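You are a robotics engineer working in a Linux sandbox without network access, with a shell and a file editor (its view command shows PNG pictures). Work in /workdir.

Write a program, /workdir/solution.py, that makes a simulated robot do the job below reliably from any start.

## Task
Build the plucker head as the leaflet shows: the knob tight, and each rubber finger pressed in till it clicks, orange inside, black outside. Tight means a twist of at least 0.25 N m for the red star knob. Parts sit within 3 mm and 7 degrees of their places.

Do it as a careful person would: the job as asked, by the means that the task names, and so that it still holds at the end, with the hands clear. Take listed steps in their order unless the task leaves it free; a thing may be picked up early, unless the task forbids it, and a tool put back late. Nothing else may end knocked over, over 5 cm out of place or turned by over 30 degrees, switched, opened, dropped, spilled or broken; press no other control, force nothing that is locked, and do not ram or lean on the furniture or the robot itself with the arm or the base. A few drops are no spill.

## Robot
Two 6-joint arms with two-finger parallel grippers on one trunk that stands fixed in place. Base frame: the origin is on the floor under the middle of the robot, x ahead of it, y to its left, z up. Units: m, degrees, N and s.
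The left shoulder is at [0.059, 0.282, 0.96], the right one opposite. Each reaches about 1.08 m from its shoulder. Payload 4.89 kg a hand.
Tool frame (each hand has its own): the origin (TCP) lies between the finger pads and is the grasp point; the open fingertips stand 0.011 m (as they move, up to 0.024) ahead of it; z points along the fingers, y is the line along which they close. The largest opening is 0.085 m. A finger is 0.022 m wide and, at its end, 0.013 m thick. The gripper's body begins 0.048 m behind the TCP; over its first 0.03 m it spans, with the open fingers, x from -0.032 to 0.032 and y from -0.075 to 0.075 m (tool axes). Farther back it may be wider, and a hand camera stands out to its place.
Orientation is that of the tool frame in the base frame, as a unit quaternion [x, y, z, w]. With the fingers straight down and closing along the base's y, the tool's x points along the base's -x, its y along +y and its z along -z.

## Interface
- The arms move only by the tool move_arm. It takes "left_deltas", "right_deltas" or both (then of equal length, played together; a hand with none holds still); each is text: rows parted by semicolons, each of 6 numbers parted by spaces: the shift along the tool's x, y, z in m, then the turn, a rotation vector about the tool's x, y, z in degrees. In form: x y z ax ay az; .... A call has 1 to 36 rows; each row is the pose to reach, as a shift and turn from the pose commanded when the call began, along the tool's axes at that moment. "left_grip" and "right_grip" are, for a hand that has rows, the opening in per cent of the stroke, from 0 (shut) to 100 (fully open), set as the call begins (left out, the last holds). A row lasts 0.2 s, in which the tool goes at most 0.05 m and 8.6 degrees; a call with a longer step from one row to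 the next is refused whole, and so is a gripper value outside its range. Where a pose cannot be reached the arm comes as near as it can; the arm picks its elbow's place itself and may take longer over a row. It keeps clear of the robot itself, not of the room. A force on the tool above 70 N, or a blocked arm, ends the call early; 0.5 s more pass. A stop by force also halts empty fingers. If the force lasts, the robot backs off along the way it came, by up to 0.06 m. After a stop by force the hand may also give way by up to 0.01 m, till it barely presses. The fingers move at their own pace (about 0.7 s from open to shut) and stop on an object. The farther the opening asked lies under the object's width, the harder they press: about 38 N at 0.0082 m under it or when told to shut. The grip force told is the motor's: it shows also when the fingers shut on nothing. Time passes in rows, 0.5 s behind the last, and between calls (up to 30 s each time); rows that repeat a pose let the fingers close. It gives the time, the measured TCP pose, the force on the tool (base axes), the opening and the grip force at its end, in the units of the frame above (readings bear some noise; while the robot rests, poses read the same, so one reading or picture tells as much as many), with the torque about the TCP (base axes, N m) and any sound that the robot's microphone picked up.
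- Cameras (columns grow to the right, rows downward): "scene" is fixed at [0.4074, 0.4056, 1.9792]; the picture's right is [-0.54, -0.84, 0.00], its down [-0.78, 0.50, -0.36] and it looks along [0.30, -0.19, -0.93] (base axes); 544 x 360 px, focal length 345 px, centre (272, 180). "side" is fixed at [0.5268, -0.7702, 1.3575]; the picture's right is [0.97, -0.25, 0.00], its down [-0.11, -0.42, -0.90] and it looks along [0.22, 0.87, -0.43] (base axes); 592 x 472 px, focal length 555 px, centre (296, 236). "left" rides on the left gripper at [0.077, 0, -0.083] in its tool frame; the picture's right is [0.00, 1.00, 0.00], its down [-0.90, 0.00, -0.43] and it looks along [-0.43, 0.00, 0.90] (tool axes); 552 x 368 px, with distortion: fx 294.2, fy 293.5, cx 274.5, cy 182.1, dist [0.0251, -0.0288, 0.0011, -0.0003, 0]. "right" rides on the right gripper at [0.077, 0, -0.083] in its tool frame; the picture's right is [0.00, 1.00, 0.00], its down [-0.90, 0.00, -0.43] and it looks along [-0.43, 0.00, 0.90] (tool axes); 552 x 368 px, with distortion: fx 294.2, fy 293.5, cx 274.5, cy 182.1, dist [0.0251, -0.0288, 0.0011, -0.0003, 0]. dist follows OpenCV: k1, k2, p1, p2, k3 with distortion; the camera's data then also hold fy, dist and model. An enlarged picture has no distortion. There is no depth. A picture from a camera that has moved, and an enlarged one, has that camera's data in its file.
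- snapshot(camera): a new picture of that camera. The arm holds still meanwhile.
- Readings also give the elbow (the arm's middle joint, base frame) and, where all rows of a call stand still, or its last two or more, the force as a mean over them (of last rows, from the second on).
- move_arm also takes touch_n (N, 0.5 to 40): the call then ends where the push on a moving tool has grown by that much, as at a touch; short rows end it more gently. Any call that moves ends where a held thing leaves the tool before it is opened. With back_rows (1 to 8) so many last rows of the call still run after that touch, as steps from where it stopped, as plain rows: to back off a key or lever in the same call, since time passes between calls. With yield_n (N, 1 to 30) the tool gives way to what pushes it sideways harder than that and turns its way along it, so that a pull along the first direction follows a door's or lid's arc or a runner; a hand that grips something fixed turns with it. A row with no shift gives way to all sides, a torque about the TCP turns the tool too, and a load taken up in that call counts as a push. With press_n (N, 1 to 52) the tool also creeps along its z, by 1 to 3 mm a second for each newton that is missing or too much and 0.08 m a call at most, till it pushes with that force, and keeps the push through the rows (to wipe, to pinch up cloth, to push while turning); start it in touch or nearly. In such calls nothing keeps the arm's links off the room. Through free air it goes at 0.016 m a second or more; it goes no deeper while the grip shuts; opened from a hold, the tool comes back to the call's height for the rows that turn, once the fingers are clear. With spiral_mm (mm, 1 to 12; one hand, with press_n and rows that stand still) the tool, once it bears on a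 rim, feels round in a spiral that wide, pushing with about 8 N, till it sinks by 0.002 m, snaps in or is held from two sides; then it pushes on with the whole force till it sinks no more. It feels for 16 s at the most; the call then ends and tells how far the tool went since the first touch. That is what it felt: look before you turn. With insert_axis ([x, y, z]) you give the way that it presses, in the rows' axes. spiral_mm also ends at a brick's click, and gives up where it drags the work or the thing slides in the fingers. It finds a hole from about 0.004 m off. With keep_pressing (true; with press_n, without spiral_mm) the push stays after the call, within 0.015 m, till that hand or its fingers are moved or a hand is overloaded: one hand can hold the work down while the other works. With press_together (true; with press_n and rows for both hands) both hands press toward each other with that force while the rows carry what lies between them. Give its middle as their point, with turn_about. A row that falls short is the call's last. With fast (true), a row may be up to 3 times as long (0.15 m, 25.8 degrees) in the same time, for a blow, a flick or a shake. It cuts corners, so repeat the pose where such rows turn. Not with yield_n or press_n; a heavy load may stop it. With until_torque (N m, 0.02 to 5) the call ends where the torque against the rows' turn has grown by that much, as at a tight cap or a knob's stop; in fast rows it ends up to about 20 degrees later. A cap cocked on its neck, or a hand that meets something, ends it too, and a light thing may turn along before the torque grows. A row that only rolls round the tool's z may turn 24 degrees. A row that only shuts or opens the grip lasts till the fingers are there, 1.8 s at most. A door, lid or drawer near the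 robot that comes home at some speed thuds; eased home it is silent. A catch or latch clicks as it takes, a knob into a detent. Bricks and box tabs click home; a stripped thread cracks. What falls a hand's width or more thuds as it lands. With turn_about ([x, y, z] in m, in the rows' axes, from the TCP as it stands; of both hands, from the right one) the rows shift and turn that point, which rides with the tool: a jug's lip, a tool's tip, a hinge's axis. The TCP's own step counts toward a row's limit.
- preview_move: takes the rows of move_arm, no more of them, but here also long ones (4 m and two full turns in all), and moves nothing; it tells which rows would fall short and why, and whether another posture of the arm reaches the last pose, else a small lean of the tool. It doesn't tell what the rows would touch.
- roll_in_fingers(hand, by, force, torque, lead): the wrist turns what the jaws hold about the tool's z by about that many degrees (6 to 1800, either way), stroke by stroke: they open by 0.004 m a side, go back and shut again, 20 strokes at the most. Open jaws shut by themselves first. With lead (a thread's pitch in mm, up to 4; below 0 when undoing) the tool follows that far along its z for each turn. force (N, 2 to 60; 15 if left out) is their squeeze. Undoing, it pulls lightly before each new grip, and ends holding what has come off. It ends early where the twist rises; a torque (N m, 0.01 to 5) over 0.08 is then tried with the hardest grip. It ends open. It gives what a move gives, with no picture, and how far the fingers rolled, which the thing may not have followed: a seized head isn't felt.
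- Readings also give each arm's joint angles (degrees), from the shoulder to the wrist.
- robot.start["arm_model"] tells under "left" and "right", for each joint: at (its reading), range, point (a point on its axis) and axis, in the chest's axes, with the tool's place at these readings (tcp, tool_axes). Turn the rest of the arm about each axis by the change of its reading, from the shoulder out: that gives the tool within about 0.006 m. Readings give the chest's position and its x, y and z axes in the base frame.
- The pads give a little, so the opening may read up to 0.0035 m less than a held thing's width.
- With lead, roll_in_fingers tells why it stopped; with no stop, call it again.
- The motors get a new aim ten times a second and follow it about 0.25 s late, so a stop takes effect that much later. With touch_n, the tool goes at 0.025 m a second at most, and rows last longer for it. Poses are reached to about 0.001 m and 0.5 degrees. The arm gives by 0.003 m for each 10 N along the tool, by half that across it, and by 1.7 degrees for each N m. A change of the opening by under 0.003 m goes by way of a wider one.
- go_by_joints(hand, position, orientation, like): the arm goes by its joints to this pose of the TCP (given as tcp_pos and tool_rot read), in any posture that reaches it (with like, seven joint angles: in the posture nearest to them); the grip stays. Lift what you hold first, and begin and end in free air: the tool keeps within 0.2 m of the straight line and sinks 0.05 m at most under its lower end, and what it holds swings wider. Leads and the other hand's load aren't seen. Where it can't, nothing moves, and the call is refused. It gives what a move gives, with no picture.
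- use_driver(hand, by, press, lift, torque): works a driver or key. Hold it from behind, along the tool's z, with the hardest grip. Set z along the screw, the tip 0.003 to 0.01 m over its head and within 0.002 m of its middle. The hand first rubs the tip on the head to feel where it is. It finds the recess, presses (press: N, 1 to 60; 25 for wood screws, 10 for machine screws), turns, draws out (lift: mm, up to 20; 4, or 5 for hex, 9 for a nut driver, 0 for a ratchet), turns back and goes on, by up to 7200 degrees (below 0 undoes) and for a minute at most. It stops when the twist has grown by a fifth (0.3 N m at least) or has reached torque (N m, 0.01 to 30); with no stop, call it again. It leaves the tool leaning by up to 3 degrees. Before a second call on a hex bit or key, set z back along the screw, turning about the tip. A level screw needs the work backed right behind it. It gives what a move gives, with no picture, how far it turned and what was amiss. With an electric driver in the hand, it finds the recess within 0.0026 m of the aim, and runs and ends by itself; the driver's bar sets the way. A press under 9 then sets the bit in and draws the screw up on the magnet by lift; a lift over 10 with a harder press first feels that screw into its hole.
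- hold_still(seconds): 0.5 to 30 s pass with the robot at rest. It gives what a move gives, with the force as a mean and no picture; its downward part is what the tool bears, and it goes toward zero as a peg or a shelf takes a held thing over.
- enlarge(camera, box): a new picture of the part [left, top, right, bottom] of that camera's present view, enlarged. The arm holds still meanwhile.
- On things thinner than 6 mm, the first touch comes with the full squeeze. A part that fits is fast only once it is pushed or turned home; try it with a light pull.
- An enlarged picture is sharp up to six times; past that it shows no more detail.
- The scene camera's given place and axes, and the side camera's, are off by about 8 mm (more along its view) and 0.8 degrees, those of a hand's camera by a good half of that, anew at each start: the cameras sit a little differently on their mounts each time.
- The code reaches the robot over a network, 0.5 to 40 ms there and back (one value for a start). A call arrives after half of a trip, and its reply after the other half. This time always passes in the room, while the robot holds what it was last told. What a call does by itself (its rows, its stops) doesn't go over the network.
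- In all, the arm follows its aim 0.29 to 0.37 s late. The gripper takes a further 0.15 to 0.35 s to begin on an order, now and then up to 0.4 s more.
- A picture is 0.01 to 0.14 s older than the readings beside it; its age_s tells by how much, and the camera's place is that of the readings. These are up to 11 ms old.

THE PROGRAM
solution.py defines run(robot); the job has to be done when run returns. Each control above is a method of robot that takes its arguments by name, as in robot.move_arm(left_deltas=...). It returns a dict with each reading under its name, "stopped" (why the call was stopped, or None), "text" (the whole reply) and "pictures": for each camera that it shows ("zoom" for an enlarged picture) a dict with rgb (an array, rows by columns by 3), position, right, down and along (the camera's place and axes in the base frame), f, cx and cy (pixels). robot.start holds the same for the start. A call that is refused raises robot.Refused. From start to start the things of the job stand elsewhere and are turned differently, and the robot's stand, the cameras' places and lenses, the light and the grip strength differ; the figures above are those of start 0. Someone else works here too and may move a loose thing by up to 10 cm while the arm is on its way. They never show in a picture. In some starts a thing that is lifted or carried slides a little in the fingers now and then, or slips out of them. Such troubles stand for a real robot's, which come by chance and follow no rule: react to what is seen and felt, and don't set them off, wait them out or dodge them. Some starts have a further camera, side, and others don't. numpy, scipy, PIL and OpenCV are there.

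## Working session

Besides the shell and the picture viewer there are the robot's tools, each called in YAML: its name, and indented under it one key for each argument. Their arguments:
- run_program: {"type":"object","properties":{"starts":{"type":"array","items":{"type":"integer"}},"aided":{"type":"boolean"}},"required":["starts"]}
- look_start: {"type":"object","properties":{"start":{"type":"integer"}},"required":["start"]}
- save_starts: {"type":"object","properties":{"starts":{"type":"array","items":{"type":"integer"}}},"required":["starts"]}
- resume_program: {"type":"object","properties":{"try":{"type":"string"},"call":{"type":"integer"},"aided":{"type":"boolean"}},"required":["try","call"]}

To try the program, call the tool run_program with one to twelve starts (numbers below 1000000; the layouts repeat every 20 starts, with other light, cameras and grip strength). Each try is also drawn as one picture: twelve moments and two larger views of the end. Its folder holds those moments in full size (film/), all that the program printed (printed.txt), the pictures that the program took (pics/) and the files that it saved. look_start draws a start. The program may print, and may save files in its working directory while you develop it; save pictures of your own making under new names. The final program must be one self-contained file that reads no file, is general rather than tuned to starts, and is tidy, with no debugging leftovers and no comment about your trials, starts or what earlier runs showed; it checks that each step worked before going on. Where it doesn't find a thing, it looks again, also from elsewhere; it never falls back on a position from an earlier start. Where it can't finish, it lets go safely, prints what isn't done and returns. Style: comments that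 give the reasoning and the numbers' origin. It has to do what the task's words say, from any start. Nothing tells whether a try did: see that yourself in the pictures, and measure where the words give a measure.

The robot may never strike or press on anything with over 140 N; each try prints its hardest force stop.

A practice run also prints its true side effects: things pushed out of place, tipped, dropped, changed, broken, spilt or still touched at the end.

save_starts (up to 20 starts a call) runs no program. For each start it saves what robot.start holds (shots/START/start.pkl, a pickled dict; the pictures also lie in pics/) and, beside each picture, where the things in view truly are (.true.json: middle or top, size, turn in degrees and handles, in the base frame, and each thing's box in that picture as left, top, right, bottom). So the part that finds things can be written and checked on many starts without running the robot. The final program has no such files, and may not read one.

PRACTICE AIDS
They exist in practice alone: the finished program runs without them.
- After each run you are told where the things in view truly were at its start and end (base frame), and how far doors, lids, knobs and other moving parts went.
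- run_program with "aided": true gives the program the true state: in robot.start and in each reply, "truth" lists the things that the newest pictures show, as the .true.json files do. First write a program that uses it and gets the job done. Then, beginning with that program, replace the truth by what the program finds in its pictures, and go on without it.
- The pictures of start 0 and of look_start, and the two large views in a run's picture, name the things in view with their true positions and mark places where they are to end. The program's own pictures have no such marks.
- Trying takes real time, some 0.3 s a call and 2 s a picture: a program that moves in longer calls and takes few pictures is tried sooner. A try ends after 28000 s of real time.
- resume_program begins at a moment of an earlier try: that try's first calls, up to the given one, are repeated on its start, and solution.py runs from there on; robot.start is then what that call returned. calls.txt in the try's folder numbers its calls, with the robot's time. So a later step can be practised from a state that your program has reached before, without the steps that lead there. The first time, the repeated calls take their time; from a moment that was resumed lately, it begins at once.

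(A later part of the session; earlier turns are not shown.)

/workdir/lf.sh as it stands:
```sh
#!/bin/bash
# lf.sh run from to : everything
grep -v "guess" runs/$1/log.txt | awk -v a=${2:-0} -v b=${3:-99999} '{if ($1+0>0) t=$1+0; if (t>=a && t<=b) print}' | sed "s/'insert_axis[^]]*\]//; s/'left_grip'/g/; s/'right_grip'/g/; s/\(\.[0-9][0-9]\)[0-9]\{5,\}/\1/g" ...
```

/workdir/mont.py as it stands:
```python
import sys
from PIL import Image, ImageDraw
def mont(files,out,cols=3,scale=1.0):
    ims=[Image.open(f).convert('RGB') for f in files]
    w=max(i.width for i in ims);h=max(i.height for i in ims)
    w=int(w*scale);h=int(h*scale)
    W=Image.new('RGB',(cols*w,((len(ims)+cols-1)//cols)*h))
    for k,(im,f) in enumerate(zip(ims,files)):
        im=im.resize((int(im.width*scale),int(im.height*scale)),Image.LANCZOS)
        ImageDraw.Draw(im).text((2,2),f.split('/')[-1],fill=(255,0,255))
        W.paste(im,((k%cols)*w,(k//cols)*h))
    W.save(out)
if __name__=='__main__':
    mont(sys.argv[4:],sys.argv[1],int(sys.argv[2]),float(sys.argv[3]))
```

```bash
cd /workdir && ./lf.sh 043_start19 130 900 190 | head -190
```

```text
 131.0    . l n=9  p=[ 744.3   21.4 1009.5] F=[-0.6  0.5 -3.2] T=[-0.01, 0.01, 0.02] o=41.3  
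 132.1    . l n=2  p=[ 748.6   21.1 1001.4] F=[-0.4  0.6 -3.2] T=[0.01, -0.01, 0.0] o=41.3  
 132.1 in hand plate as is 0.83 opening 41.30
 133.2    . l n=2 {'touch_n': 8} p=[747.9  20.6 996.7] F=[-0.7  0.1 -3.8] T=[-0.04, 0.03, 0.02] o=41.3  
 135.6    . l n=6 {'touch_n': 8} p=[748.   19.7 956.2] F=[-0.1 -0.2 -3.1] T=[0.04, -0.04, -0.02] o=41.3  
 136.7    . l n=2 {'touch_n': 8} p=[748.   20.6 958.3] F=[ 0.1  0.  -4. ] T=[0.0, 0.02, 0.05] o=41.3  
 139.5    . l n=10 {'touch_n': 3} p=[748.5  20.2 926.3] F=[ 0.3 -0.2 -3. ] T=[0.02, -0.01, 0.04] o=41.3 stopped in row 10 (left hand): the force on the tool changed by as much as was asked; 
 139.5 fed plate [748.2  20.2 888.1] tilt 0.3 yaw -0.4 [ 0.5  -0.27 -0.59]
 140.7    . l n=1 {g: 62.70} p=[748.5  20.2 926.3] F=[ 0.   0.  -0.3] T=[0.02, -0.04, 0.02] o=53.2  
 142.0    . l n=3  p=[747.3  19.  986.1] F=[ 0.4 -0.3  0.8] T=[0.01, -0.03, 0.0] o=53.2  
 143.4    . l n=4 {g: 99.99} p=[ 677.5   27.  1013.2] F=[0.6 0.7 0.3] T=[-0.01, 0.02, 0.0] o=85.2  
 145.6    . l n=7 {g: 99.99} p=[ 739.7   30.4 1031.5] F=[ 0.6 -0.4 -0.2] T=[0.0, -0.01, 0.03] o=85.2  
 145.6 [0.98]
 145.6 inspect plate [747.9  20.8 888.6] tilt 0.1 yaw -0.6 0.98
 149.7    . l n=16 {g: 60.0} p=[645.8 340.1 987. ] F=[0.1 0.1 0.5] T=[0.01, -0.01, 0.02] o=51.3  
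 151.0    . l n=3  p=[648.9 341.3 914.5] F=[-0.1  0.4  0.2] T=[-0.02, -0.02, -0.01] o=51.3  
 151.0 last look left washer [648.7 341.6 844.7] tilt 1.4 yaw -0.1 0.74 [-0.14  0.09  0.07] cost 1.10
 152.1    . l n=2  p=[648.8 342.  913.9] F=[-0.2  0.6 -0.2] T=[0.01, -0.01, 0.04] o=51.3  
 153.1    . l n=2  p=[647.8 342.  914.7] F=[ 0.4  0.  -0.9] T=[0.02, -0.01, 0.04] o=51.3  
 155.8    . l n=7 {'touch_n': 6} p=[649.5 341.2 867.6] F=[ 0.5  1.  -0.2] T=[-0.02, -0.02, 0.03] o=51.3  
 157.9    . l n=1 {g: 0.0} p=[649.2 341.3 867.7] F=[ 0.1 -0.1  0.2] T=[0.04, 0.04, 0.02] o=35.6  
 159.2    . l n=3  p=[649.1 341.4 872.7] F=[-0.2  0.3 -3.2] T=[0.08, 0.2, 0.07] o=35.6  
 159.2 lifted [-0.16  0.29 -3.17]
 160.2    . l n=2  p=[648.9 341.7 867.8] F=[-1.1 -0.6 -2.4] T=[0.03, 0.0, 0.04] o=35.6  
 160.2 hold tray 6.92 [685.11 247.84 844.5 ] [-0.13  0.48 -0.87] [ 0.23 -0.83 -0.5 ]
 165.6    . r n=19 {g: 0.0} p=[602.1 159.1 988.6] F=[ 0.3 -0.2  0.3] T=[0.0, 0.0, -0.02] o=0.0  
 167.7    . r n=7  p=[686.8 247.3 894.8] F=[-0.2 -0.2 -0.2] T=[0.01, 0.01, 0.02] o=0.0  
 169.9    . r n=8 {'touch_n': 4} p=[684.5 249.2 870. ] F=[0.3 0.6 0.4] T=[0.0, 0.03, 0.02] o=0.0 stopped in row 8 (right hand): the force on the tool changed by as much as was asked; the com
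 173.0    . r n=12 {'press_n': 35, 'keep_pressing': True, } p=[684.4 248.9 869.8] F=[-5.8 -3.5 29.6] T=[-0.03, 0.28, 0.0] o=0.0  
 175.1    . l n=1 {g: 51.29} p=[648.5 341.5 868.3] F=[ 0.6 -0.  -0.2] T=[0.01, -0.02, 0.02] o=43.7  
 176.2    . l n=2  p=[649.9 342.  865.7] F=[-0.1 -1.1  0.2] T=[0.0, 0.0, -0.03] o=43.7  
 177.2    . l n=2  p=[649.4 340.9 866.4] F=[ 0.5 -0.4 -0.2] T=[0.0, 0.01, 0.0] o=43.7  
 178.5    . l n=1 {g: 0.0} p=[648.8 340.8 866.9] F=[-0.5  0.2  1.6] T=[0.01, 0.11, 0.05] o=35.8  
 179.5    . l n=2  p=[648.8 340.9 866.9] F=[ -0.6  -0.8 -10.4] T=[0.01, 0.02, 0.02] o=35.8  
 181.1    . l n=0 pull p=[648.8 340.9 867. ] F=[ -1.   -0.8 -11.2] T=[-0.03, 0.08, 0.06] o=35.8  
 182.1    . l n=2  p=[648.8 340.9 867.1] F=[ -0.5   0.1 -11.3] T=[-0.01, 0.08, 0.05] o=35.8  
 197.6    . l n=0 pull p=[648.9 341.1 867.4] F=[ -1.1  -0.4 -10.4] T=[0.01, 0.03, 0.06] o=35.8  
 198.7    . l n=2  p=[648.9 341.1 867.4] F=[-0.6  0.  -9.1] T=[0.0, 0.05, 0.07] o=35.8  
 214.2    . l n=0 pull p=[648.9 341.2 867.8] F=[-0.8 -0.2 -9.2] T=[-0.01, 0.04, 0.09] o=35.8  
 215.2    . l n=2  p=[649.  341.2 867.8] F=[ -1.4  -0.9 -11.8] T=[-0.03, 0.03, 0.08] o=35.8  
 230.8    . l n=0 pull p=[648.9 341.3 868.4] F=[ -1.5  -0.7 -10.7] T=[-0.04, 0.05, 0.11] o=35.8  
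 231.8    . l n=2  p=[648.9 341.3 868.4] F=[-0.1 -1.4 -8.9] T=[-0.01, 0.07, 0.08] o=35.8  
 247.3    . l n=0 pull p=[649.  341.3 868.8] F=[-1.2 -0.4 -9.3] T=[0.0, 0.02, 0.1] o=35.8  
 248.4    . l n=2  p=[649.  341.3 868.8] F=[ -1.1  -0.3 -11.8] T=[0.04, 0.04, 0.11] o=35.8  
 263.9    . l n=0 pull p=[649.4 341.3 869.2] F=[ -1.6  -0.7 -10.7] T=[0.01, 0.08, 0.1] o=35.8  
 264.9    . l n=2  p=[649.4 341.3 869.2] F=[-0.9 -0.4 -9.5] T=[0.0, 0.05, 0.09] o=35.8  
 280.4    . l n=0 pull p=[649.4 341.3 869.6] F=[-1.3 -0.4 -9.4] T=[0.04, 0.03, 0.11] o=35.8  
 281.5    . l n=2  p=[649.4 341.3 869.7] F=[ -1.8   2.7 -11.4] T=[0.04, 0.06, 0.1] o=35.8  
 297.0    . l n=0 pull p=[649.2 341.3 870.3] F=[ -2.3   2.  -10.1] T=[0.06, 0.03, 0.07] o=35.8  
 298.1    . l n=2  p=[649.2 341.3 870.3] F=[ -1.7   1.6 -10. ] T=[0.03, 0.07, 0.09] o=35.8  
 313.6    . l n=0 pull p=[649.3 341.2 870.7] F=[ -2.4   2.1 -10.2] T=[0.06, 0.04, 0.13] o=35.8  
 315.7    . l n=1 {g: 51.52} p=[649.6 341.3 870.6] F=[-1.6  0.2 -0.8] T=[0.0, 0.02, 0.0] o=43.8  
 316.7    . l n=2  p=[648.2 340.6 870.5] F=[0.3 0.5 0.7] T=[0.02, 0.01, 0.02] o=43.8  
 317.8    . l n=2  p=[649.3 340.9 866.2] F=[-0.2  0.   0. ] T=[0.0, 0.02, 0.03] o=43.8  
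 319.9    . l n=1 {g: 0.0} p=[649.5 341.1 866.7] F=[-1.4  0.1  2. ] T=[0.03, 0.03, 0.05] o=35.8  
 320.9    . l n=2  p=[649.4 341.4 866.9] F=[ -0.8  -0.6 -10.2] T=[0.03, 0.01, 0.06] o=35.8  
 322.4    . l n=0 pull p=[649.4 341.4 867. ] F=[ -1.5  -0.8 -10.9] T=[-0.05, 0.07, 0.08] o=35.8  
 323.5    . l n=2  p=[649.4 341.4 867. ] F=[ -1.9  -1.2 -10.7] T=[-0.01, 0.08, 0.06] o=35.8  
 339.0    . l n=0 pull p=[649.6 341.2 867.7] F=[ -1.9  -0.8 -11.1] T=[-0.04, 0.06, 0.09] o=35.8  
 340.1    . l n=2  p=[649.6 341.2 867.7] F=[ -1.9  -0.7 -11. ] T=[0.0, 0.01, 0.08] o=35.8  
 355.6    . l n=0 pull p=[649.6 341.2 868.2] F=[ -1.8  -0.8 -10.9] T=[-0.05, 0.04, 0.09] o=35.8  
 356.6    . l n=2  p=[649.7 341.4 868.1] F=[ -1.8  -0.3 -11.9] T=[-0.01, 0.02, 0.1] o=35.8  
 372.1    . l n=0 pull p=[649.6 341.3 868.8] F=[ -2.2  -0.7 -10.3] T=[-0.04, -0.06, 0.07] o=35.8  
 373.2    . l n=2  p=[649.6 341.3 868.8] F=[-1.6 -0.4 -8.9] T=[-0.05, -0.02, 0.12] o=35.8  
 388.7    . l n=0 pull p=[649.6 341.4 869.2] F=[-2.3 -0.3 -8.8] T=[-0.06, -0.11, 0.11] o=35.8  
 389.8    . l n=2  p=[649.6 341.4 869.3] F=[ -2.7  -1.  -11.2] T=[-0.06, -0.13, 0.12] o=35.8  
 405.3    . l n=0 pull p=[650.4 341.6 872.2] F=[ 0.9  0.3 -7.1] T=[0.05, -0.02, 0.09] o=35.8  
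 406.3    . l n=2  p=[650.4 341.6 872.2] F=[ 3.7  1.  -7.2] T=[0.03, -0.09, 0.13] o=35.8  
 421.9    . l n=0 pull p=[650.3 341.6 872.5] F=[ 3.1  0.8 -7.5] T=[0.01, -0.17, 0.13] o=35.8  
 422.9    . l n=2  p=[650.4 341.4 873.2] F=[ 0.6  0.5 -2.2] T=[0.06, 0.23, 0.03] o=37.4  
 438.4    . l n=0 pull p=[650.4 341.5 874.4] F=[ 2.7  0.  -5.7] T=[-0.01, -0.07, 0.12] o=35.3  
 439.5    . l n=2  p=[650.4 341.5 874.5] F=[ 3.3 -0.2 -7.7] T=[0.02, -0.03, 0.09] o=35.3  
 455.0    . l n=0 pull p=[650.4 341.5 874.7] F=[ 3.2  0.5 -7.6] T=[0.01, -0.05, 0.15] o=35.3  
 456.9    . l n=1 {g: 50.94} p=[650.2 341.1 875.2] F=[-0.3 -0.1 -0.1] T=[0.0, 0.02, 0.03] o=42.9  
 457.9    . l n=2  p=[648.  341.2 867.4] F=[-0.3  0.4  0.6] T=[0.01, 0.0, 0.01] o=42.9  
 459.0    . l n=2  p=[649.4 342.  867.4] F=[ 0.   0.  -0.2] T=[0.01, -0.03, -0.01] o=42.9  
 460.2    . l n=1 {g: 0.0} p=[650.6 341.7 867.2] F=[ 2.5 -0.7  0.5] T=[-0.07, -0.08, 0.01] o=35.6  
 461.3    . l n=2  p=[650.7 341.6 867.3] F=[ 4.8 -0.7 -8.6] T=[0.02, -0.05, 0.1] o=35.6  
 462.8    . l n=0 pull p=[650.7 341.6 867.3] F=[ 4.2  0.2 -8.4] T=[0.01, -0.07, 0.08] o=35.6  
 463.8    . l n=2  p=[650.6 341.6 867.6] F=[  4.5   0.6 -11.2] T=[0.0, -0.08, 0.13] o=35.6  
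 479.3    . l n=0 pull p=[650.3 341.6 868.4] F=[ 4.3  0.3 -9.6] T=[-0.01, -0.2, 0.12] o=35.6  
 480.4    . l n=2  p=[650.3 341.6 868.4] F=[ 4.1  0.3 -8.6] T=[-0.04, -0.18, 0.11] o=35.6  
 495.9    . l n=0 pull p=[650.3 341.8 869.5] F=[ 3.8  0.5 -8.6] T=[-0.06, -0.21, 0.11] o=35.6  
 497.0    . l n=2  p=[650.2 341.8 869.5] F=[ 4.3  0.8 -8.9] T=[-0.06, -0.29, 0.13] o=35.6  
 501.6    . l n=0 pull p=[650.4 341.9 869.2] F=[ 3.8  0.6 -9.3] T=[0.0, -0.08, 0.06] o=35.6 stopped (right hand): the force on the tool passed its limit at 70 N (the readings are from after 
 502.7    . l n=2  p=[650.3 342.1 869.2] F=[ 1.3  0.  -2.6] T=[-0.01, -0.05, 0.1] o=35.6  ['stops so far: 1, the hardest at 70 N']
 518.2    . l n=0 pull p=[650.3 342.1 869.3] F=[-0.2 -0.1 -3. ] T=[0.0, -0.04, 0.05] o=35.6  ['stops so far: 1, the hardest at 70 N']
 519.3    . l n=2  p=[649.8 341.9 871.2] F=[ 0.2  0.  -6.3] T=[0.0, -0.04, 0.12] o=35.6  ['stops so far: 1, the hardest at 70 N']
 534.8    . l n=0 pull p=[649.8 342.  871.3] F=[ 0.   0.4 -5.7] T=[0.0, -0.1, 0.07] o=35.6  ['stops so far: 1, the hardest at 70 N']
 535.8    . l n=2  p=[649.8 341.8 872.5] F=[ 0.1 -0.1 -6.4] T=[0.01, -0.12, 0.06] o=35.6  ['stops so far: 1, the hardest at 70 N']
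 551.3    . l n=0 pull p=[650.1 341.7 872.5] F=[-0.4  0.1 -5.5] T=[-0.05, -0.16, 0.13] o=35.6  ['stops so far: 1, the hardest at 70 N']
 552.4    . l n=2  p=[650.2 341.8 874.9] F=[ 0.4 -0.4 -6.3] T=[-0.08, -0.19, 0.1] o=35.6  ['stops so far: 1, the hardest at 70 N']
 567.9    . l n=0 pull p=[650.2 341.9 875.1] F=[-0.3 -0.  -5.6] T=[-0.11, -0.24, 0.1] o=35.6  ['stops so far: 1, the hardest at 70 N']
 569.0    . l n=2  p=[649.8 341.7 877.5] F=[ 0.  -0.2 -5.6] T=[-0.06, -0.08, 0.04] o=35.6  ['stops so far: 1, the hardest at 70 N']
 584.5    . l n=0 pull p=[649.4 342.3 881.6] F=[-0.3 -0.   0.3] T=[0.03, 0.01, 0.02] o=0.1  ['stops so far: 1, the hardest at 70 N']
 585.9    . r n=4  p=[687.7 247.1 989.5] F=[-0.5  1.2 -0.2] T=[0.01, -0.01, -0.01] o=0.0  ['stops so far: 1, the hardest at 70 N']
 587.0    . r n=2  p=[684.2 248.  989.2] F=[-0.7 -0.8 -0.2] T=[0.0, 0.03, -0.03] o=0.0  ['stops so far: 1, the hardest at 70 N']
 588.4    . r n=4  p=[600.6 161.8 987.9] F=[-0.7 -0.9  0.7] T=[-0.01, 0.03, 0.03] o=0.0  ['stops so far: 1, the hardest at 70 N']
 589.5    . r n=2  p=[601.3 162.2 989.1] F=[ 0.2  0.6 -0.3] T=[0.03, 0.01, 0.01] o=0.0  ['stops so far: 1, the hardest at 70 N']
 593.9    . r n=19  p=[ 453.7 -550.8 1149. ] F=[-0.8  0.2  0.4] T=[-0.01, 0.03, 0.01] o=0.0  ['stops so far: 1, the hardest at 70 N']
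 593.9 MISHAP the washer part left the left hand
 596.5    . l n=1 {g: 14.23} p=[648.9 341.9 882. ] F=[-0.2  0.   0.5] T=[0.0, -0.03, 0.03] o=12.0  ['stops so far: 1, the hardest at 70 N']
 598.0    . l n=4  p=[648.9 341.9 985.5] F=[-1.2 -0.1 -1.3] T=[-0.03, 0.0, 0.0] o=12.0  ['stops so far: 1, the hardest at 70 N']
 599.2    . r n=1 {g: 14.11} p=[ 454.4 -550.6 1149. ] F=[ 0.1 -0.4 -0. ] T=[-0.03, 0.0, -0.02] o=11.8  ['stops so far: 1, the hardest at 70 N']
 600.3    . l n=2  p=[649.1 341.9 986.8] F=[-0.5  0.7 -0.1] T=[0.03, 0.02, 0.02] o=12.0  ['stops so far: 1, the hardest at 70 N']
 602.8    . l n=9 {g: 99.99} p=[ 758.9  606.6 1135.4] F=[ 0.  -1.1 -0.8] T=[0.0, 0.0, 0.01] o=85.2  ['stops so far: 1, the hardest at 70 N']
 604.6    . l n=6 {g: 99.99} p=[ 604.9  479.7 1105.7] F=[-0.1 -0.9 -0.1] T=[0.03, 0.03, -0.01] o=85.2  ['stops so far: 1, the hardest at 70 N']
 606.6    . l n=6 {g: 99.99} p=[ 757.7  360.7 1135.8] F=[-0.1 -0.1 -1.5] T=[0.01, 0.01, -0.04] o=85.2  ['stops so far: 1, the hardest at 70 N']
 608.5    . l n=6 {g: 99.99} p=[ 604.2  245.5 1107.4] F=[-0.4  0.1  0.1] T=[-0.01, 0.02, 0.03] o=85.2  ['stops so far: 1, the hardest at 70 N']
 610.5    . l n=6 {g: 99.99} p=[ 760.8  110.1 1138. ] F=[ 0.1 -0.2 -0.2] T=[0.0, -0.02, 0.0] o=85.2  ['stops so far: 1, the hardest at 70 N']
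 612.5    . l n=6 {g: 99.99} p=[ 610.3    9.6 1108.5] F=[ 0.5  0.3 -0.5] T=[0.0, 0.01, -0.02] o=85.2  ['stops so far: 1, the hardest at 70 N']
 614.0    . l n=4 {g: 99.99} p=[ 677.4   25.4 1011.7] F=[0.8 0.2 0. ] T=[-0.02, -0.01, -0.03] o=84.9  ['stops so far: 1, the hardest at 70 N']
 616.1    . l n=7 {g: 99.99} p=[ 739.9   30.8 1031. ] F=[-0.3  0.8  0.2] T=[-0.01, -0.01, -0.02] o=85.4  ['stops so far: 1, the hardest at 70 N']
 616.1 [0.97]
 616.1 inspect plate [747.9  20.7 888.5] tilt 0.1 yaw -0.6 0.97
 616.1 head moved [ 0.04 -0.   -0.18] [-0.   -0.05  0.01]
 619.0    . l n=10 {g: 99.99} p=[572.8 308.4 995.7] F=[-0.3  0.3  0.6] T=[-0.02, 0.0, 0.0] o=85.4  ['stops so far: 1, the hardest at 70 N']
 621.1    . l n=7 {g: 99.99} p=[652.5 343.4 987.8] F=[0.2 0.1 0.5] T=[-0.02, 0.01, -0.01] o=85.4  ['stops so far: 1, the hardest at 70 N']
 621.1 [0.82]
 621.1 inspect washer [665.2 338.9 848.4] tilt 2.3 yaw -0.5 0.82
 623.3    . l n=6 {g: 99.99} p=[531.9 189.7 995.9] F=[ 0.7  0.1 -0.1] T=[0.03, -0.01, 0.0] o=85.4  ['stops so far: 1, the hardest at 70 N']
 625.4    . l n=7 {g: 99.99} p=[ 614.5  206.9 1002.2] F=[0.3 0.6 0.4] T=[-0.02, -0.01, -0.01] o=85.4  ['stops so far: 1, the hardest at 70 N']
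 625.4 [0.87 0.87 0.32 0.87]
 625.4 inspect knob [630.3 195.2 839.8] tilt 0.7 yaw 14.8 0.87
 625.4 tray [808.75 321.25   0.  ] [287.5 267.5] 90.00
 625.4 rack rack [ 761.7 -268.7  840.1] tilt 0.0 yaw -0.2 0.84
 625.4 fingers 
      orange [ 642.3 -157.1  841.1] tilt 0.8 yaw 0.0 0.93 
      black [747.5 159.5 839.3] tilt 0.3 yaw 0.0 0.93 
      black [671.2 -89.  839.5] tilt 0.3 yaw -0.0 0.88 
      orange [634.1 -34.5 840. ] tilt 0.3 yaw 0.0 0.88 
      black [ 751.8 -118.1  839.1] tilt 0.1 yaw 0.0 0.79 
      black [816.6 -91.9 839.5] tilt 0.3 yaw 0.0 0.57
 638.5    . l n=5 {g: 60.0} p=[665.2 337.9 987.6] F=[ 0.1  0.8 -0.4] T=[-0.03, 0.02, -0.02] o=51.3  ['stops so far: 1, the hardest at 70 N']
 639.8    . l n=3  p=[663.7 339.4 917.3] F=[ 0.4  0.4 -0.1] T=[0.02, 0.0, 0.0] o=50.8  ['stops so far: 1, the hardest at 70 N']
 639.8 last look left washer [664.9 338.7 848.8] tilt 1.3 yaw -0.4 0.82 [-0.25 -0.19  0.39] cost 1.00
 640.9    . l n=2  p=[665.5 338.2 917.1] F=[-0.1  0.2 -0.6] T=[0.02, 0.04, -0.01] o=51.3  ['stops so far: 1, the hardest at 70 N']
 641.9    . l n=2  p=[664.7 337.6 917.4] F=[ 0.8 -0.4  0.1] T=[0.02, -0.01, 0.01] o=51.3  ['stops so far: 1, the hardest at 70 N']
 644.6    . l n=7 {'touch_n': 6} p=[665.  337.6 872.8] F=[-0.3 -0.3 -0.6] T=[0.0, 0.01, 0.04] o=50.8  ['stops so far: 1, the hardest at 70 N']
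 646.7    . l n=1 {g: 0.0} p=[664.7 337.5 872.9] F=[-0.4 -0.2 -0.1] T=[0.0, -0.01, -0.01] o=35.7  ['stops so far: 1, the hardest at 70 N']
 647.9    . l n=3  p=[664.7 337.7 878. ] F=[-0.  -0.2 -2.9] T=[-0.04, 0.03, -0.01] o=35.7  ['stops so far: 1, the hardest at 70 N']
 647.9 lifted [-0.02 -0.23 -2.9 ]
 649.0    . l n=2  p=[664.5 337.6 873.5] F=[ 0.1 -0.1 -2.9] T=[-0.01, 0.04, 0.03] o=35.7  ['stops so far: 1, the hardest at 70 N']
 649.0 hold tray 7.35 [700.56 243.51 844.5 ] [ 0.13  0.48 -0.87] [ 0.28 -0.86 -0.43]
 654.3    . r n=19 {g: 0.0} p=[614.6 158.2 995. ] F=[-0.7 -0.2 -1.3] T=[0.02, -0.01, 0.0] o=0.0  ['stops so far: 1, the hardest at 70 N']
 656.4    . r n=7  p=[701.4 242.1 894.1] F=[-0.3 -0.4 -0.4] T=[0.0, 0.01, -0.02] o=0.0  ['stops so far: 1, the hardest at 70 N']
 658.4    . r n=7 {'touch_n': 4} p=[700.8 244.1 871.6] F=[0.3 0.2 1.4] T=[-0.01, -0.01, 0.01] o=0.0  ['stops so far: 1, the hardest at 70 N']
 661.5    . r n=12 {'press_n': 35, 'keep_pressing': True, } p=[700.5 244.1 870.6] F=[-4.8 -3.3 29.4] T=[-0.07, 0.17, -0.01] o=0.0  ['stops so far: 1, the hardest at 70 N']
 664.2    . l n=1 {g: 51.41} p=[664.9 337.8 872.8] F=[ 0.  -0.1  0. ] T=[0.0, 0.01, 0.0] o=43.8  ['stops so far: 1, the hardest at 70 N']
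 665.3    . l n=2  p=[664.4 337.5 872.5] F=[ 0.3  0.2 -0.4] T=[0.03, 0.0, 0.0] o=43.8  ['stops so far: 1, the hardest at 70 N']
 666.4    . l n=2  p=[664.6 337.4 871. ] F=[-0.1 -0.4 -0.5] T=[-0.01, 0.04, 0.0] o=43.8  ['stops so far: 1, the hardest at 70 N']
 668.2    . l n=1 {g: 0.0} p=[665.  337.6 871.7] F=[-0.9 -0.2  0.6] T=[-0.01, 0.02, -0.02] o=35.8  ['stops so far: 1, the hardest at 70 N']
 669.3    . l n=2  p=[665.  337.6 871.8] F=[-0.6 -0.4 -7.9] T=[-0.02, 0.01, -0.01] o=35.8  ['stops so far: 1, the hardest at 70 N']
 670.8    . l n=0 pull p=[665.  337.6 871.8] F=[-1.5 -0.8 -8.1] T=[-0.02, 0.01, 0.0] o=35.8  ['stops so far: 1, the hardest at 70 N']
 671.9    . l n=2  p=[664.8 337.7 873. ] F=[ -2.4   0.  -12. ] T=[-0.03, 0.04, 0.14] o=35.8  ['stops so far: 1, the hardest at 70 N']
 687.4    . l n=0 pull p=[664.9 337.7 873.5] F=[ -1.8  -0.8 -10.7] T=[-0.01, 0.04, 0.07] o=35.8  ['stops so far: 1, the hardest at 70 N']
 688.4    . l n=2  p=[664.9 337.7 873.5] F=[-1.8 -0.4 -9.2] T=[-0.02, 0.05, 0.08] o=35.8  ['stops so far: 1, the hardest at 70 N']
 703.9    . l n=0 pull p=[664.9 337.7 873.8] F=[-1.5 -0.5 -9.3] T=[-0.03, 0.05, 0.08] o=35.8  ['stops so far: 1, the hardest at 70 N']
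 705.0    . l n=2  p=[665.4 338.  874.6] F=[-0.5 -0.7 -8.6] T=[-0.08, 0.11, 0.08] o=35.8  ['stops so far: 1, the hardest at 70 N']
 720.5    . l n=0 pull p=[665.5 337.5 876.2] F=[ 0.9 -0.7 -4.4] T=[-0.04, -0.01, 0.08] o=35.8  ['stops so far: 1, the hardest at 70 N']
 721.6    . l n=2  p=[665.7 337.5 876.6] F=[ -0.9  -0.1 -10.1] T=[0.02, 0.04, 0.15] o=35.8  ['stops so far: 1, the hardest at 70 N']
 737.1    . l n=0 pull p=[665.7 337.8 877.1] F=[-0.9 -0.7 -9.5] T=[-0.02, 0.02, 0.04] o=35.8  ['stops so far: 1, the hardest at 70 N']
 738.1    . l n=2  p=[665.2 337.7 877.7] F=[ 0.2 -0.2 -9.8] T=[0.01, -0.09, 0.12] o=35.8  ['stops so far: 1, the hardest at 70 N']
 753.6    . l n=0 pull p=[665.6 338.1 881.2] F=[0.8 0.1 1.4] T=[0.01, 0.01, 0.01] o=0.0  ['stops so far: 1, the hardest at 70 N']
 755.1    . r n=4  p=[701.3 244.1 971.7] F=[ 0.5  0.4 -1. ] T=[-0.05, -0.01, -0.03] o=0.0  ['stops so far: 1, the hardest at 70 N']
 756.1    . r n=2  p=[701.5 243.3 990.8] F=[ 0.2 -0.3  0.4] T=[0.05, -0.02, -0.05] o=0.0  ['stops so far: 1, the hardest at 70 N']
 757.6    . r n=4  p=[615.5 159.2 991.4] F=[ 0.2  1.  -0.7] T=[0.01, -0.05, 0.01] o=0.0  ['stops so far: 1, the hardest at 70 N']
 762.0    . r n=19  p=[ 455.3 -551.8 1148.2] F=[ 0.5 -0.7  0.6] T=[0.01, 0.0, 0.01] o=0.0  ['stops so far: 1, the hardest at 70 N']
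 763.1    . r n=2  p=[ 450.2 -549.3 1151.1] F=[0.2 0.4 0.2] T=[-0.03, -0.01, 0.0] o=0.0  ['stops so far: 1, the hardest at 70 N']
 763.1 MISHAP the washer part left the left hand
 764.5    . l n=1 {g: 14.11} p=[665.8 338.2 881.4] F=[-0.6 -0.1  4. ] T=[-0.01, 0.06, 0.02] o=12.6  ['stops so far: 1, the hardest at 70 N']
 766.0    . l n=4  p=[663.  338.3 985.8] F=[0.4 0.  0.8] T=[-0.01, 0.01, -0.03] o=12.2  ['stops so far: 1, the hardest at 70 N']
 767.9    . r n=1 {g: 14.11} p=[ 450.3 -549.3 1151.1] F=[-0.   0.2 -0. ] T=[-0.02, 0.02, -0.01] o=12.2  ['stops so far: 1, the hardest at 70 N']
 769.9    . l n=2  p=[664.3 337.6 987.8] F=[-0.9 -0.5  0.3] T=[0.04, 0.01, 0.03] o=12.2  ['stops so far: 1, the hardest at 70 N']
 772.4    . l n=9 {g: 99.99} p=[ 608.7  624.2 1107.3] F=[-0.4  0.3 -0.5] T=[0.02, 0.01, 0.01] o=85.5  ['stops so far: 1, the hardest at 70 N']
 774.3    . l n=6 {g: 99.99} p=[ 755.9  508.9 1134.9] F=[0.2 0.3 0.5] T=[-0.03, -0.05, 0.03] o=85.5  ['stops so far: 1, the hardest at 70 N']
 776.2    . l n=6 {g: 99.99} p=[ 604.8  392.  1104.6] F=[ 0.4 -0.2  0.7] T=[0.01, 0.0, 0.0] o=85.5  ['stops so far: 1, the hardest at 70 N']
 778.1    . l n=6 {g: 99.99} p=[ 759.3  265.5 1139.3] F=[0.2 1.6 0.6] T=[0.01, -0.01, 0.0] o=85.5  ['stops so far: 1, the hardest at 70 N']
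 780.0    . l n=6 {g: 99.99} p=[ 605.9  155.1 1107.1] F=[-0.3  0.3 -1.2] T=[0.01, 0.02, 0.02] o=85.5  ['stops so far: 1, the hardest at 70 N']
 782.0    . l n=6 {g: 99.99} p=[ 736.8   18.2 1125.4] F=[-0.4 -0.7  0.2] T=[-0.01, -0.03, 0.01] o=85.5  ['stops so far: 1, the hardest at 70 N']
 783.7    . l n=5 {g: 99.99} p=[ 677.4   28.2 1011.7] F=[ 0.3 -0.6  0.6] T=[0.0, 0.0, 0.02] o=85.5  ['stops so far: 1, the hardest at 70 N']
 785.8    . l n=7 {g: 99.99} p=[ 740.2   31.5 1033.2] F=[0.4 0.4 0.1] T=[-0.03, 0.03, 0.0] o=85.5  ['stops so far: 1, the hardest at 70 N']
 785.8 [0.97]
 785.8 inspect plate [747.9  20.9 888.7] tilt 0.1 yaw -0.6 0.97
 785.8 head moved [-0.02  0.14  0.21] [0.03 0.02 0.01]
 788.7    . l n=10 {g: 99.99} p=[574.3 308.5 997.8] F=[0.4 0.1 0.2] T=[-0.02, 0.03, 0.01] o=85.5  ['stops so far: 1, the hardest at 70 N']
 790.8    . l n=7 {g: 99.99} p=[ 648.4  347.9 1004.1] F=[ 0.3  0.5 -0.3] T=[0.01, -0.03, 0.01] o=85.5  ['stops so far: 1, the hardest at 70 N']
 790.8 [0.82]
 790.8 inspect washer [667.  339.9 847.9] tilt 2.3 yaw -0.1 0.82
 792.9    . l n=6 {g: 99.99} p=[532.  188.8 993.7] F=[-0.3  0.7  0.4] T=[-0.03, 0.04, 0.0] o=85.5  ['stops so far: 1, the hardest at 70 N']
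```

```bash
cd /workdir && ls runs/043_start19 | head -80; ls runs | grep -E "start(19|39|59|79|99|119)$"; ls exp dev; cat runs/043_start19/printed.txt | tail -30
```

```text
calls.txt
film
film.png
log.txt
pics
printed.txt
solution.py
v006_0024.jpg
v007_0024.jpg
v008_0024.jpg
v009_0024.jpg
v010_0033.jpg
v011_0033.jpg
v012_0033.jpg
v013_0038.jpg
v014_0038.jpg
v015_0043.jpg
v016_0043.jpg
v017_0047.jpg
v018_0047.jpg
v019_0061.jpg
v020_0072.jpg
v021_0075.jpg
v022_0091.jpg
v023_0091.jpg
v024_0094.jpg
v025_0102.jpg
v026_0104.jpg
v027_0120.jpg
v028_0128.jpg
v029_0132.jpg
v030_0145.jpg
v031_0145.jpg
v032_0151.jpg
v039_0616.jpg
v040_0616.jpg
v041_0621.jpg
v042_0621.jpg
v043_0625.jpg
v044_0625.jpg
v045_0639.jpg
v052_0785.jpg
v053_0785.jpg
v054_0790.jpg
v055_0790.jpg
v056_0795.jpg
v057_0795.jpg
v058_0805.jpg
v059_1012.jpg
v060_1014.jpg
v061_1030.jpg
v062_1047.jpg
v063_1047.jpg
v070_1066.jpg
v071_1066.jpg
v096_1124.jpg
v097_1124.jpg
v104_1146.jpg
v105_1146.jpg
v118_1182.jpg
v119_1182.jpg
v132_1221.jpg
v133_1221.jpg
v140_1240.jpg
v141_1240.jpg
v172_1313.jpg
v173_1313.jpg
v186_1350.jpg
v187_1350.jpg
v200_1388.jpg
v201_1388.jpg
v208_1406.jpg
v209_1406.jpg
v234_1464.jpg
v235_1464.jpg
views.pkl
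013_start39
019_start59
020_start59
021_start59
022_start59
023_start59
024_start19
025_start19
026_start59
027_start59
028_start59
029_start59
030_start59
031_start59
032_start59
033_start59
034_start19
034_start59
035_start19
036_start19
036_start39
036_start59
036_start79
038_start19
043_start19
dev:
base0.py
cal.pkl
cal1.npy
cal1.py
cal2.py
depth.py
ds.py
ed.py
ex1.py
ex2.py
ex3.py
ex4.py
ex5.py
ex6.py
ex7.py
ex8.py
ex9.py
h.py
hand.py
meas.py
showl.py
slides.py
slips.py
st1.py
stats.py
t1.py
t10.py
t11.py
t12.py
t13.py
t14.py
t15.py
t16.py
t17.py
t18.py
t19.py
t2.py
t20.py
t3.py
t4.py
t5.py
t6.py
t7.py
t8.py
t9.py
vis0.py

exp:
base.py
faults.py
shift.py
torque.py
the washer part left the left hand
the washer part left the left hand
the washer is not on its seat
the washer is nowhere to be seen
the washer is nowhere to be seen
the washer is nowhere to be seen
the washer is nowhere to be seen
the washer is nowhere to be seen
Giving up after 8 tries. Not done: washer, knob, 4 orange finger(s), 8 black finger(s)
```

```bash
cd /workdir && d=runs/043_start19; python3 mont.py pics/a.png 3 1.0 $d/v032_0151.jpg $d/v041_0621.jpg $d/v042_0621.jpg $d/v045_0639.jpg $d/v054_0790.jpg $d/v055_0790.jpg $d/v058_0805.jpg $d/v059_1012.jpg $d/v060_1014.jpg
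```

```text
(no output)
```

View /workdir/pics/a.png

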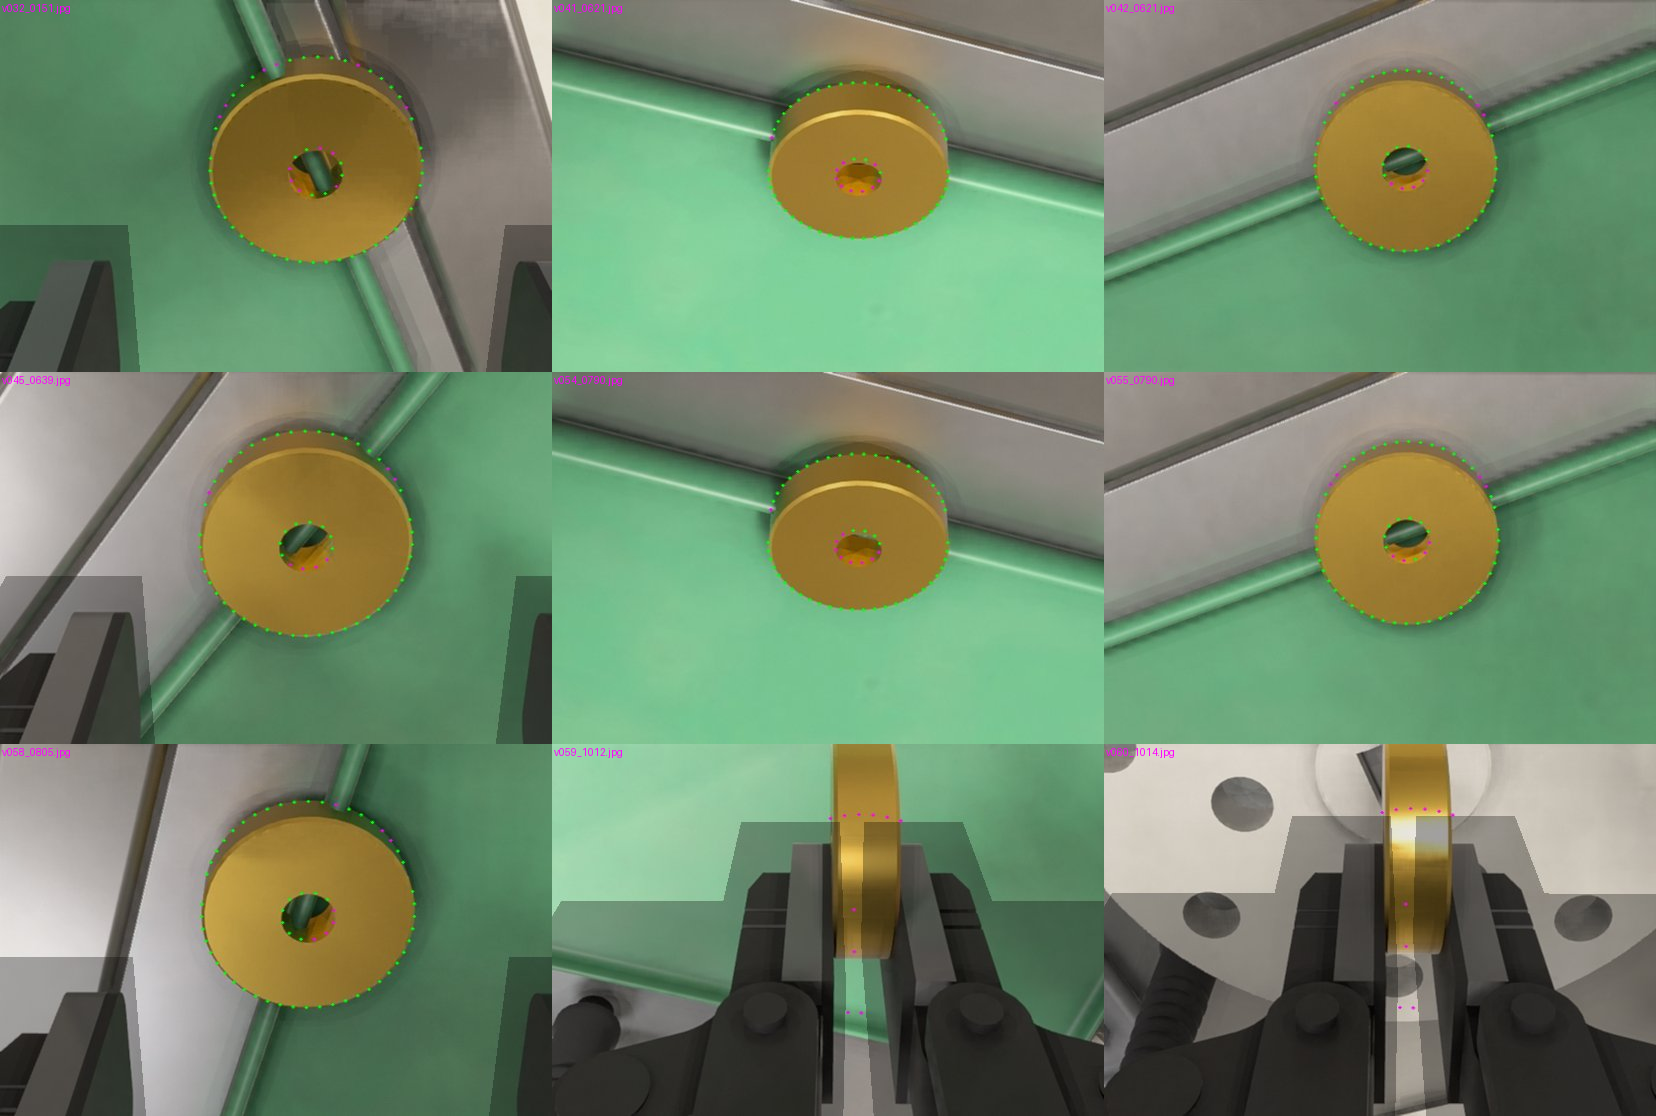

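```bash
cd /workdir && for r in 020 021 022 023 026 027 028 029 030 031 032 033; do echo "=== $r"; awk '/def pull_off_tray|def work_loose|def free_from|def unjam/{f=1} f{print} /def hover/{if(f)exit}' runs/${r}_start59/solution.py | head -0; diff <(cat runs/$(printf %03d $((10#$r-1)))_start*9/solution.py 2>/dev/null | head -3000) runs/${r}_start59/solution.py | grep '^>' | grep -v "^> *#" | head -24 | cut -c1-150; done
```

```text
=== 020
> np.set_printoptions(precision=2,suppress=True,linewidth=200)
> class H:
>     def __init__(s,robot,side='left'):
>         s.r,s.side=robot,side;s.read(robot.start)
>     def read(s,r,tag=''):
>         s.rep=r;s.p=np.array(r[s.side+'_tcp_pos']);s.R=Rotation.from_quat(r[s.side+'_tool_rot']).as_matrix()
>         s.F=np.array(r.get(s.side+'_mean force',r[s.side+'_wrist_force']))
>         ex=[l for l in r['text'].split('\n') if l and not l.startswith(('left_','right_','time_s','chest ','pictures')) and 'joints allow' not in l]
>         print(tag,np.round(s.p*1e3,1),'F',s.F,'T',r[s.side+'_torque'],'o',r[s.side+'_opening'],ex or '')
>     def go(s,d=(0,0,0),rot=(0,0,0),n=2,tag='',still=2,**k):
>         d=np.array(d)*1e-3@s.R;rot=np.array(rot,float)@s.R
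>         rows=[np.r_[d,rot]*min(1,(i+1)/n) for i in range(n+still)]
>         s.read(s.r.move_arm(**{s.side+'_deltas':'; '.join(' '.join('%.5f'%v for v in r) for r in rows)},**k),tag)
>     h=H(robot);print(h.R)
>     h.go((0,0,3),tag='up3')
>     about=((np.array([0.6506,0.3434,0.849])-h.p)@h.R).tolist()
>     for k in range(6):
>         h.go(rot=(0,4,0),tag='tilt',turn_about=about)
>     robot.snapshot(camera='left')
>     h.go((0,0,10),tag='up10')
>     h.go(rot=(0,-24,0),n=4,tag='back',turn_about=about)
>     h.go((0,0,10),tag='up10')
>     robot.snapshot(camera='left')
=== 021
>     def to(s,p,R=None,tag='',**k):
>         for _ in range(2):
>             rot=np.zeros(3) if R is None else Rotation.from_matrix(R@s.R.T).as_rotvec(degrees=True)
>             d=np.array(p,float)-s.p*1e3
>             s.go(d,rot,n=int(max(np.linalg.norm(d)/30,np.linalg.norm(rot)/8))+1,tag=tag,still=1,**k)
> def down(yaw): return Rotation.from_euler('z',yaw,degrees=True).as_matrix()@np.diag([-1.,1,-1])
>     h=H(robot)
>     h.to((648,341,900),down(90),left_grip=60)
>     h.to((648,341,869.3),down(90));h.go(tag='shut',still=6,left_grip=0)
>     about=((np.array([0.648,0.341,0.849])-h.p)@h.R).tolist()
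=== 022
>     h.go((0,0,2),tag='up2')
>     robot.snapshot(camera='scene')
>     for a in (3,3,-6,-3,-3,6,6,-12,6):
>         h.go(rot=(0,0,a),tag='twist %d'%a)
>     robot.snapshot(camera='scene')
>     h.go((0,0,4),tag='up4')
=== 023
>     h=H(robot);r=H(robot,'right')
>     R=down(45)@Rotation.from_euler('y',0,degrees=True).as_matrix()
>     R=Rotation.from_rotvec(np.radians(20)*np.array([1,0,0])).as_matrix()@down(90)
>     print(R)
>     r.to((740,100,1100),R,right_grip=0)
>     r.to((740,215,1000),R)
>     r.to((740,215,875),R)
>     r.go(tag='press',press_n=40,keep_pressing=True,insert_axis=(np.array([0,0,-1.])@r.R).tolist())
>     for k in range(8):
>         h.go((0,0,2),tag='up2')
=== 026
>     h=H(robot);r=H(robot,'right')
>     h.to((648,341,900),down(90),left_grip=60)
>     z=np.array([.16,.62,-.77]);z/=np.linalg.norm(z);x=np.array([-.16,-.62,0.]);x-=z*(x@z);x/=np.linalg.norm(x);R=np.array([x,np.cross(z,x),z]).T
>     R=R@Rotation.from_euler('z',-45,degrees=True).as_matrix();print(R)
>     r.to((680,185,1050),R,right_grip=0)
>     r.to((780,270,1000),R)
>     r.to((780,270,873),R)
>     r.go(tag='press',still=12,press_n=50,keep_pressing=True,insert_axis=(np.array([0,0,-1.])@r.R).tolist())
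>     h.to((648,341,867),down(90));h.go(tag='shut',still=6,left_grip=0);print(h.rep['left_grip_force'])
>     for k in range(24):
>         if h.rep['left_opening']<0.02 or h.p[2]>0.882: break
=== 027
> 
> def hold_tray(r,n=50):
>     z=np.array([.16,.62,-.77]);z/=np.linalg.norm(z);x=np.array([-.16,-.62,0.]);x-=z*(x@z);x/=np.linalg.norm(x);R=np.array([x,np.cross(z,x),z]).T
>     R=R@Rotation.from_euler('z',-45,degrees=True).as_matrix()
>     import io,contextlib
>     with contextlib.redirect_stdout(io.StringIO()):
>         r.to((680,185,1050),R,right_grip=0)
>         r.to((780,270,1000),R)
>         r.to((780,270,873),R)
>     r.go(tag='press',still=12,press_n=n,keep_pressing=True,insert_axis=(np.array([0,0,-1.])@r.R).tolist())
> def rows(h,steps,tag='',**k):
>     """steps: list of (d mm, rot deg) in base axes, relative to the commanded pose at call start"""
>     rr=[np.r_[np.array(d)*1e-3@h.R,np.array(a,float)@h.R] for d,a in steps]
>     h.read(h.r.move_arm(**{h.side+'_deltas':'; '.join(' '.join('%.5f'%v for v in r) for r in rr)},**k),tag)
> 
>     hold_tray(r)
>     h.to((648,341,867),down(90));h.go(tag='shut',still=6,left_grip=0)
>     h.go((0,0,4),tag='up')
>     for a in (2,2,2,2,2,2,-6,-6,-2,-2,-2,-2,-2,-2):
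>         h.go(rot=(0,0,a),tag='twist %d'%a)
>         if h.rep['left_opening']<0.02 or h.F[2]>-2: break
>     robot.enlarge(camera='left',box=[200,150,350,250])
=== 028
>     piv=((np.array([.648,.341,.849])-h.p)@h.R).tolist()
>     h.go((0,0,2),tag='up')
>     for a in (-1,-1,-1,-1,-1,-1,-1,-1,4,4,1,1,1,1,1,1):
>         h.go(rot=(0,a,0),tag='rock %d'%a,turn_about=piv)
>         if h.rep['left_opening']<0.02: break
>     h.go((0,0,3),tag='up')
>     h.go((0,0,3),tag='up')
=== 029
>     hold_tray(r,52)
>     for a in (-2,-2,-2,-2,4,4,2,2,2,2,-4,-4):
>         h.go((a,0,0),tag='across %d'%a)
>         if h.rep['left_opening']<0.02 or abs(h.F[0])>55: break
>     h.go((0,0,3),tag='up')
>     h.go(tag='open',still=6,left_grip=60)
>     h.to((648,341,900),down(0),left_grip=60)
>     h.to((648,341,872.5),down(0));h.go(tag='shut',still=6,left_grip=0)
>     h.go((0,0,2),tag='up')
>     for a in (-2,-2,-2,-2,4,4,2,2,2,2,-4,-4):
>         h.go((0,a,0),tag='along %d'%a)
>         if h.rep['left_opening']<0.02 or abs(h.F[1])>55: break
=== 030
>     R=Rotation.from_euler('y',-10,degrees=True).as_matrix()@down(0)
>     h.to((620,341,900),R,left_grip=0)
>     h.to((618,341,882),R)
>     for k in range(14):
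>         h.go((0,0,-2.5),tag='down')
>         if h.F[2]>58 or h.p[2]<0.866: break
>     robot.enlarge(camera='left',box=[200,150,350,250])
>     robot.enlarge(camera='side',box=[250,310,350,390]) if 'side' in robot.start['pictures'] else 0
>     h.go((0,0,40),n=8,tag='up')
=== 031
>     import io,contextlib
>     with contextlib.redirect_stdout(io.StringIO()):
>         h.to((648,341,900),down(90),left_grip=60)
>         hold_tray(r,52)
>     for cycle in range(8):
>         with contextlib.redirect_stdout(io.StringIO()):
>             h.to((648.3,341,866.5),down(90),left_grip=55);h.go(tag='shut',still=6,left_grip=0)
>             z0=h.p[2]
>             h.go((1.0,0,7),tag='up')
>         h.read(robot.hold_still(seconds=1),'a')
>         with contextlib.redirect_stdout(io.StringIO()):
>             for k in range(3):
>                 rows(h,[((s*3,0,0),(0,0,0)) for s in (1,1,-1,-1)*8]+[((0,0,0),(0,0,0))]*3)
>         h.read(robot.hold_still(seconds=20),'b')
>         if h.rep['left_opening']<0.02 or h.F[2]>-2: break
>         with contextlib.redirect_stdout(io.StringIO()):
>             h.go((0,0,-6));h.go(still=6,left_grip=55)
=== 032
>     def see(tag):
>         rep=robot.enlarge(camera='left',box=[205,150,345,250])
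>         print(tag,[(t['centre'],t['foot_top_z'],t['tilt'],t['yaw']) for t in rep.get('truth',[]) if 'washer' in t['name']])
>     for cycle in range(6):
>             h.to((648.8,341,866.5),down(90),left_grip=55)
>         see('open')
>         with contextlib.redirect_stdout(io.StringIO()):
>             h.go(tag='shut',still=6,left_grip=0)
>         h.read(robot.hold_still(seconds=1),'a');see('')
>         h.read(robot.hold_still(seconds=1),'b');see('')
>         h.read(robot.hold_still(seconds=20),'c');see('')
>             h.go((0,0,-4));h.go(still=6,left_grip=55)
=== 033
>     h=H(robot)
>         print(tag,[(t['centre'],t['tilt'],t['yaw']) for t in rep.get('truth',[]) if 'washer' in t['name']])
>         h.to((648,341,900),down(75),left_grip=60)
>         h.to((648,341,869.5),down(75),left_grip=60)
>         h.go(tag='shut',still=6,left_grip=0)
>     h.go((0,0,7),tag='up');see('')
>     for cycle in range(30):
>         h.read(robot.hold_still(seconds=30),'%d'%cycle)
>         if h.rep['left_opening']<0.02 or h.F[2]>-1.2: break
>     see('')
>     h.go((0,0,7),tag='up');see('')
>     h.read(robot.hold_still(seconds=1),'end')
```

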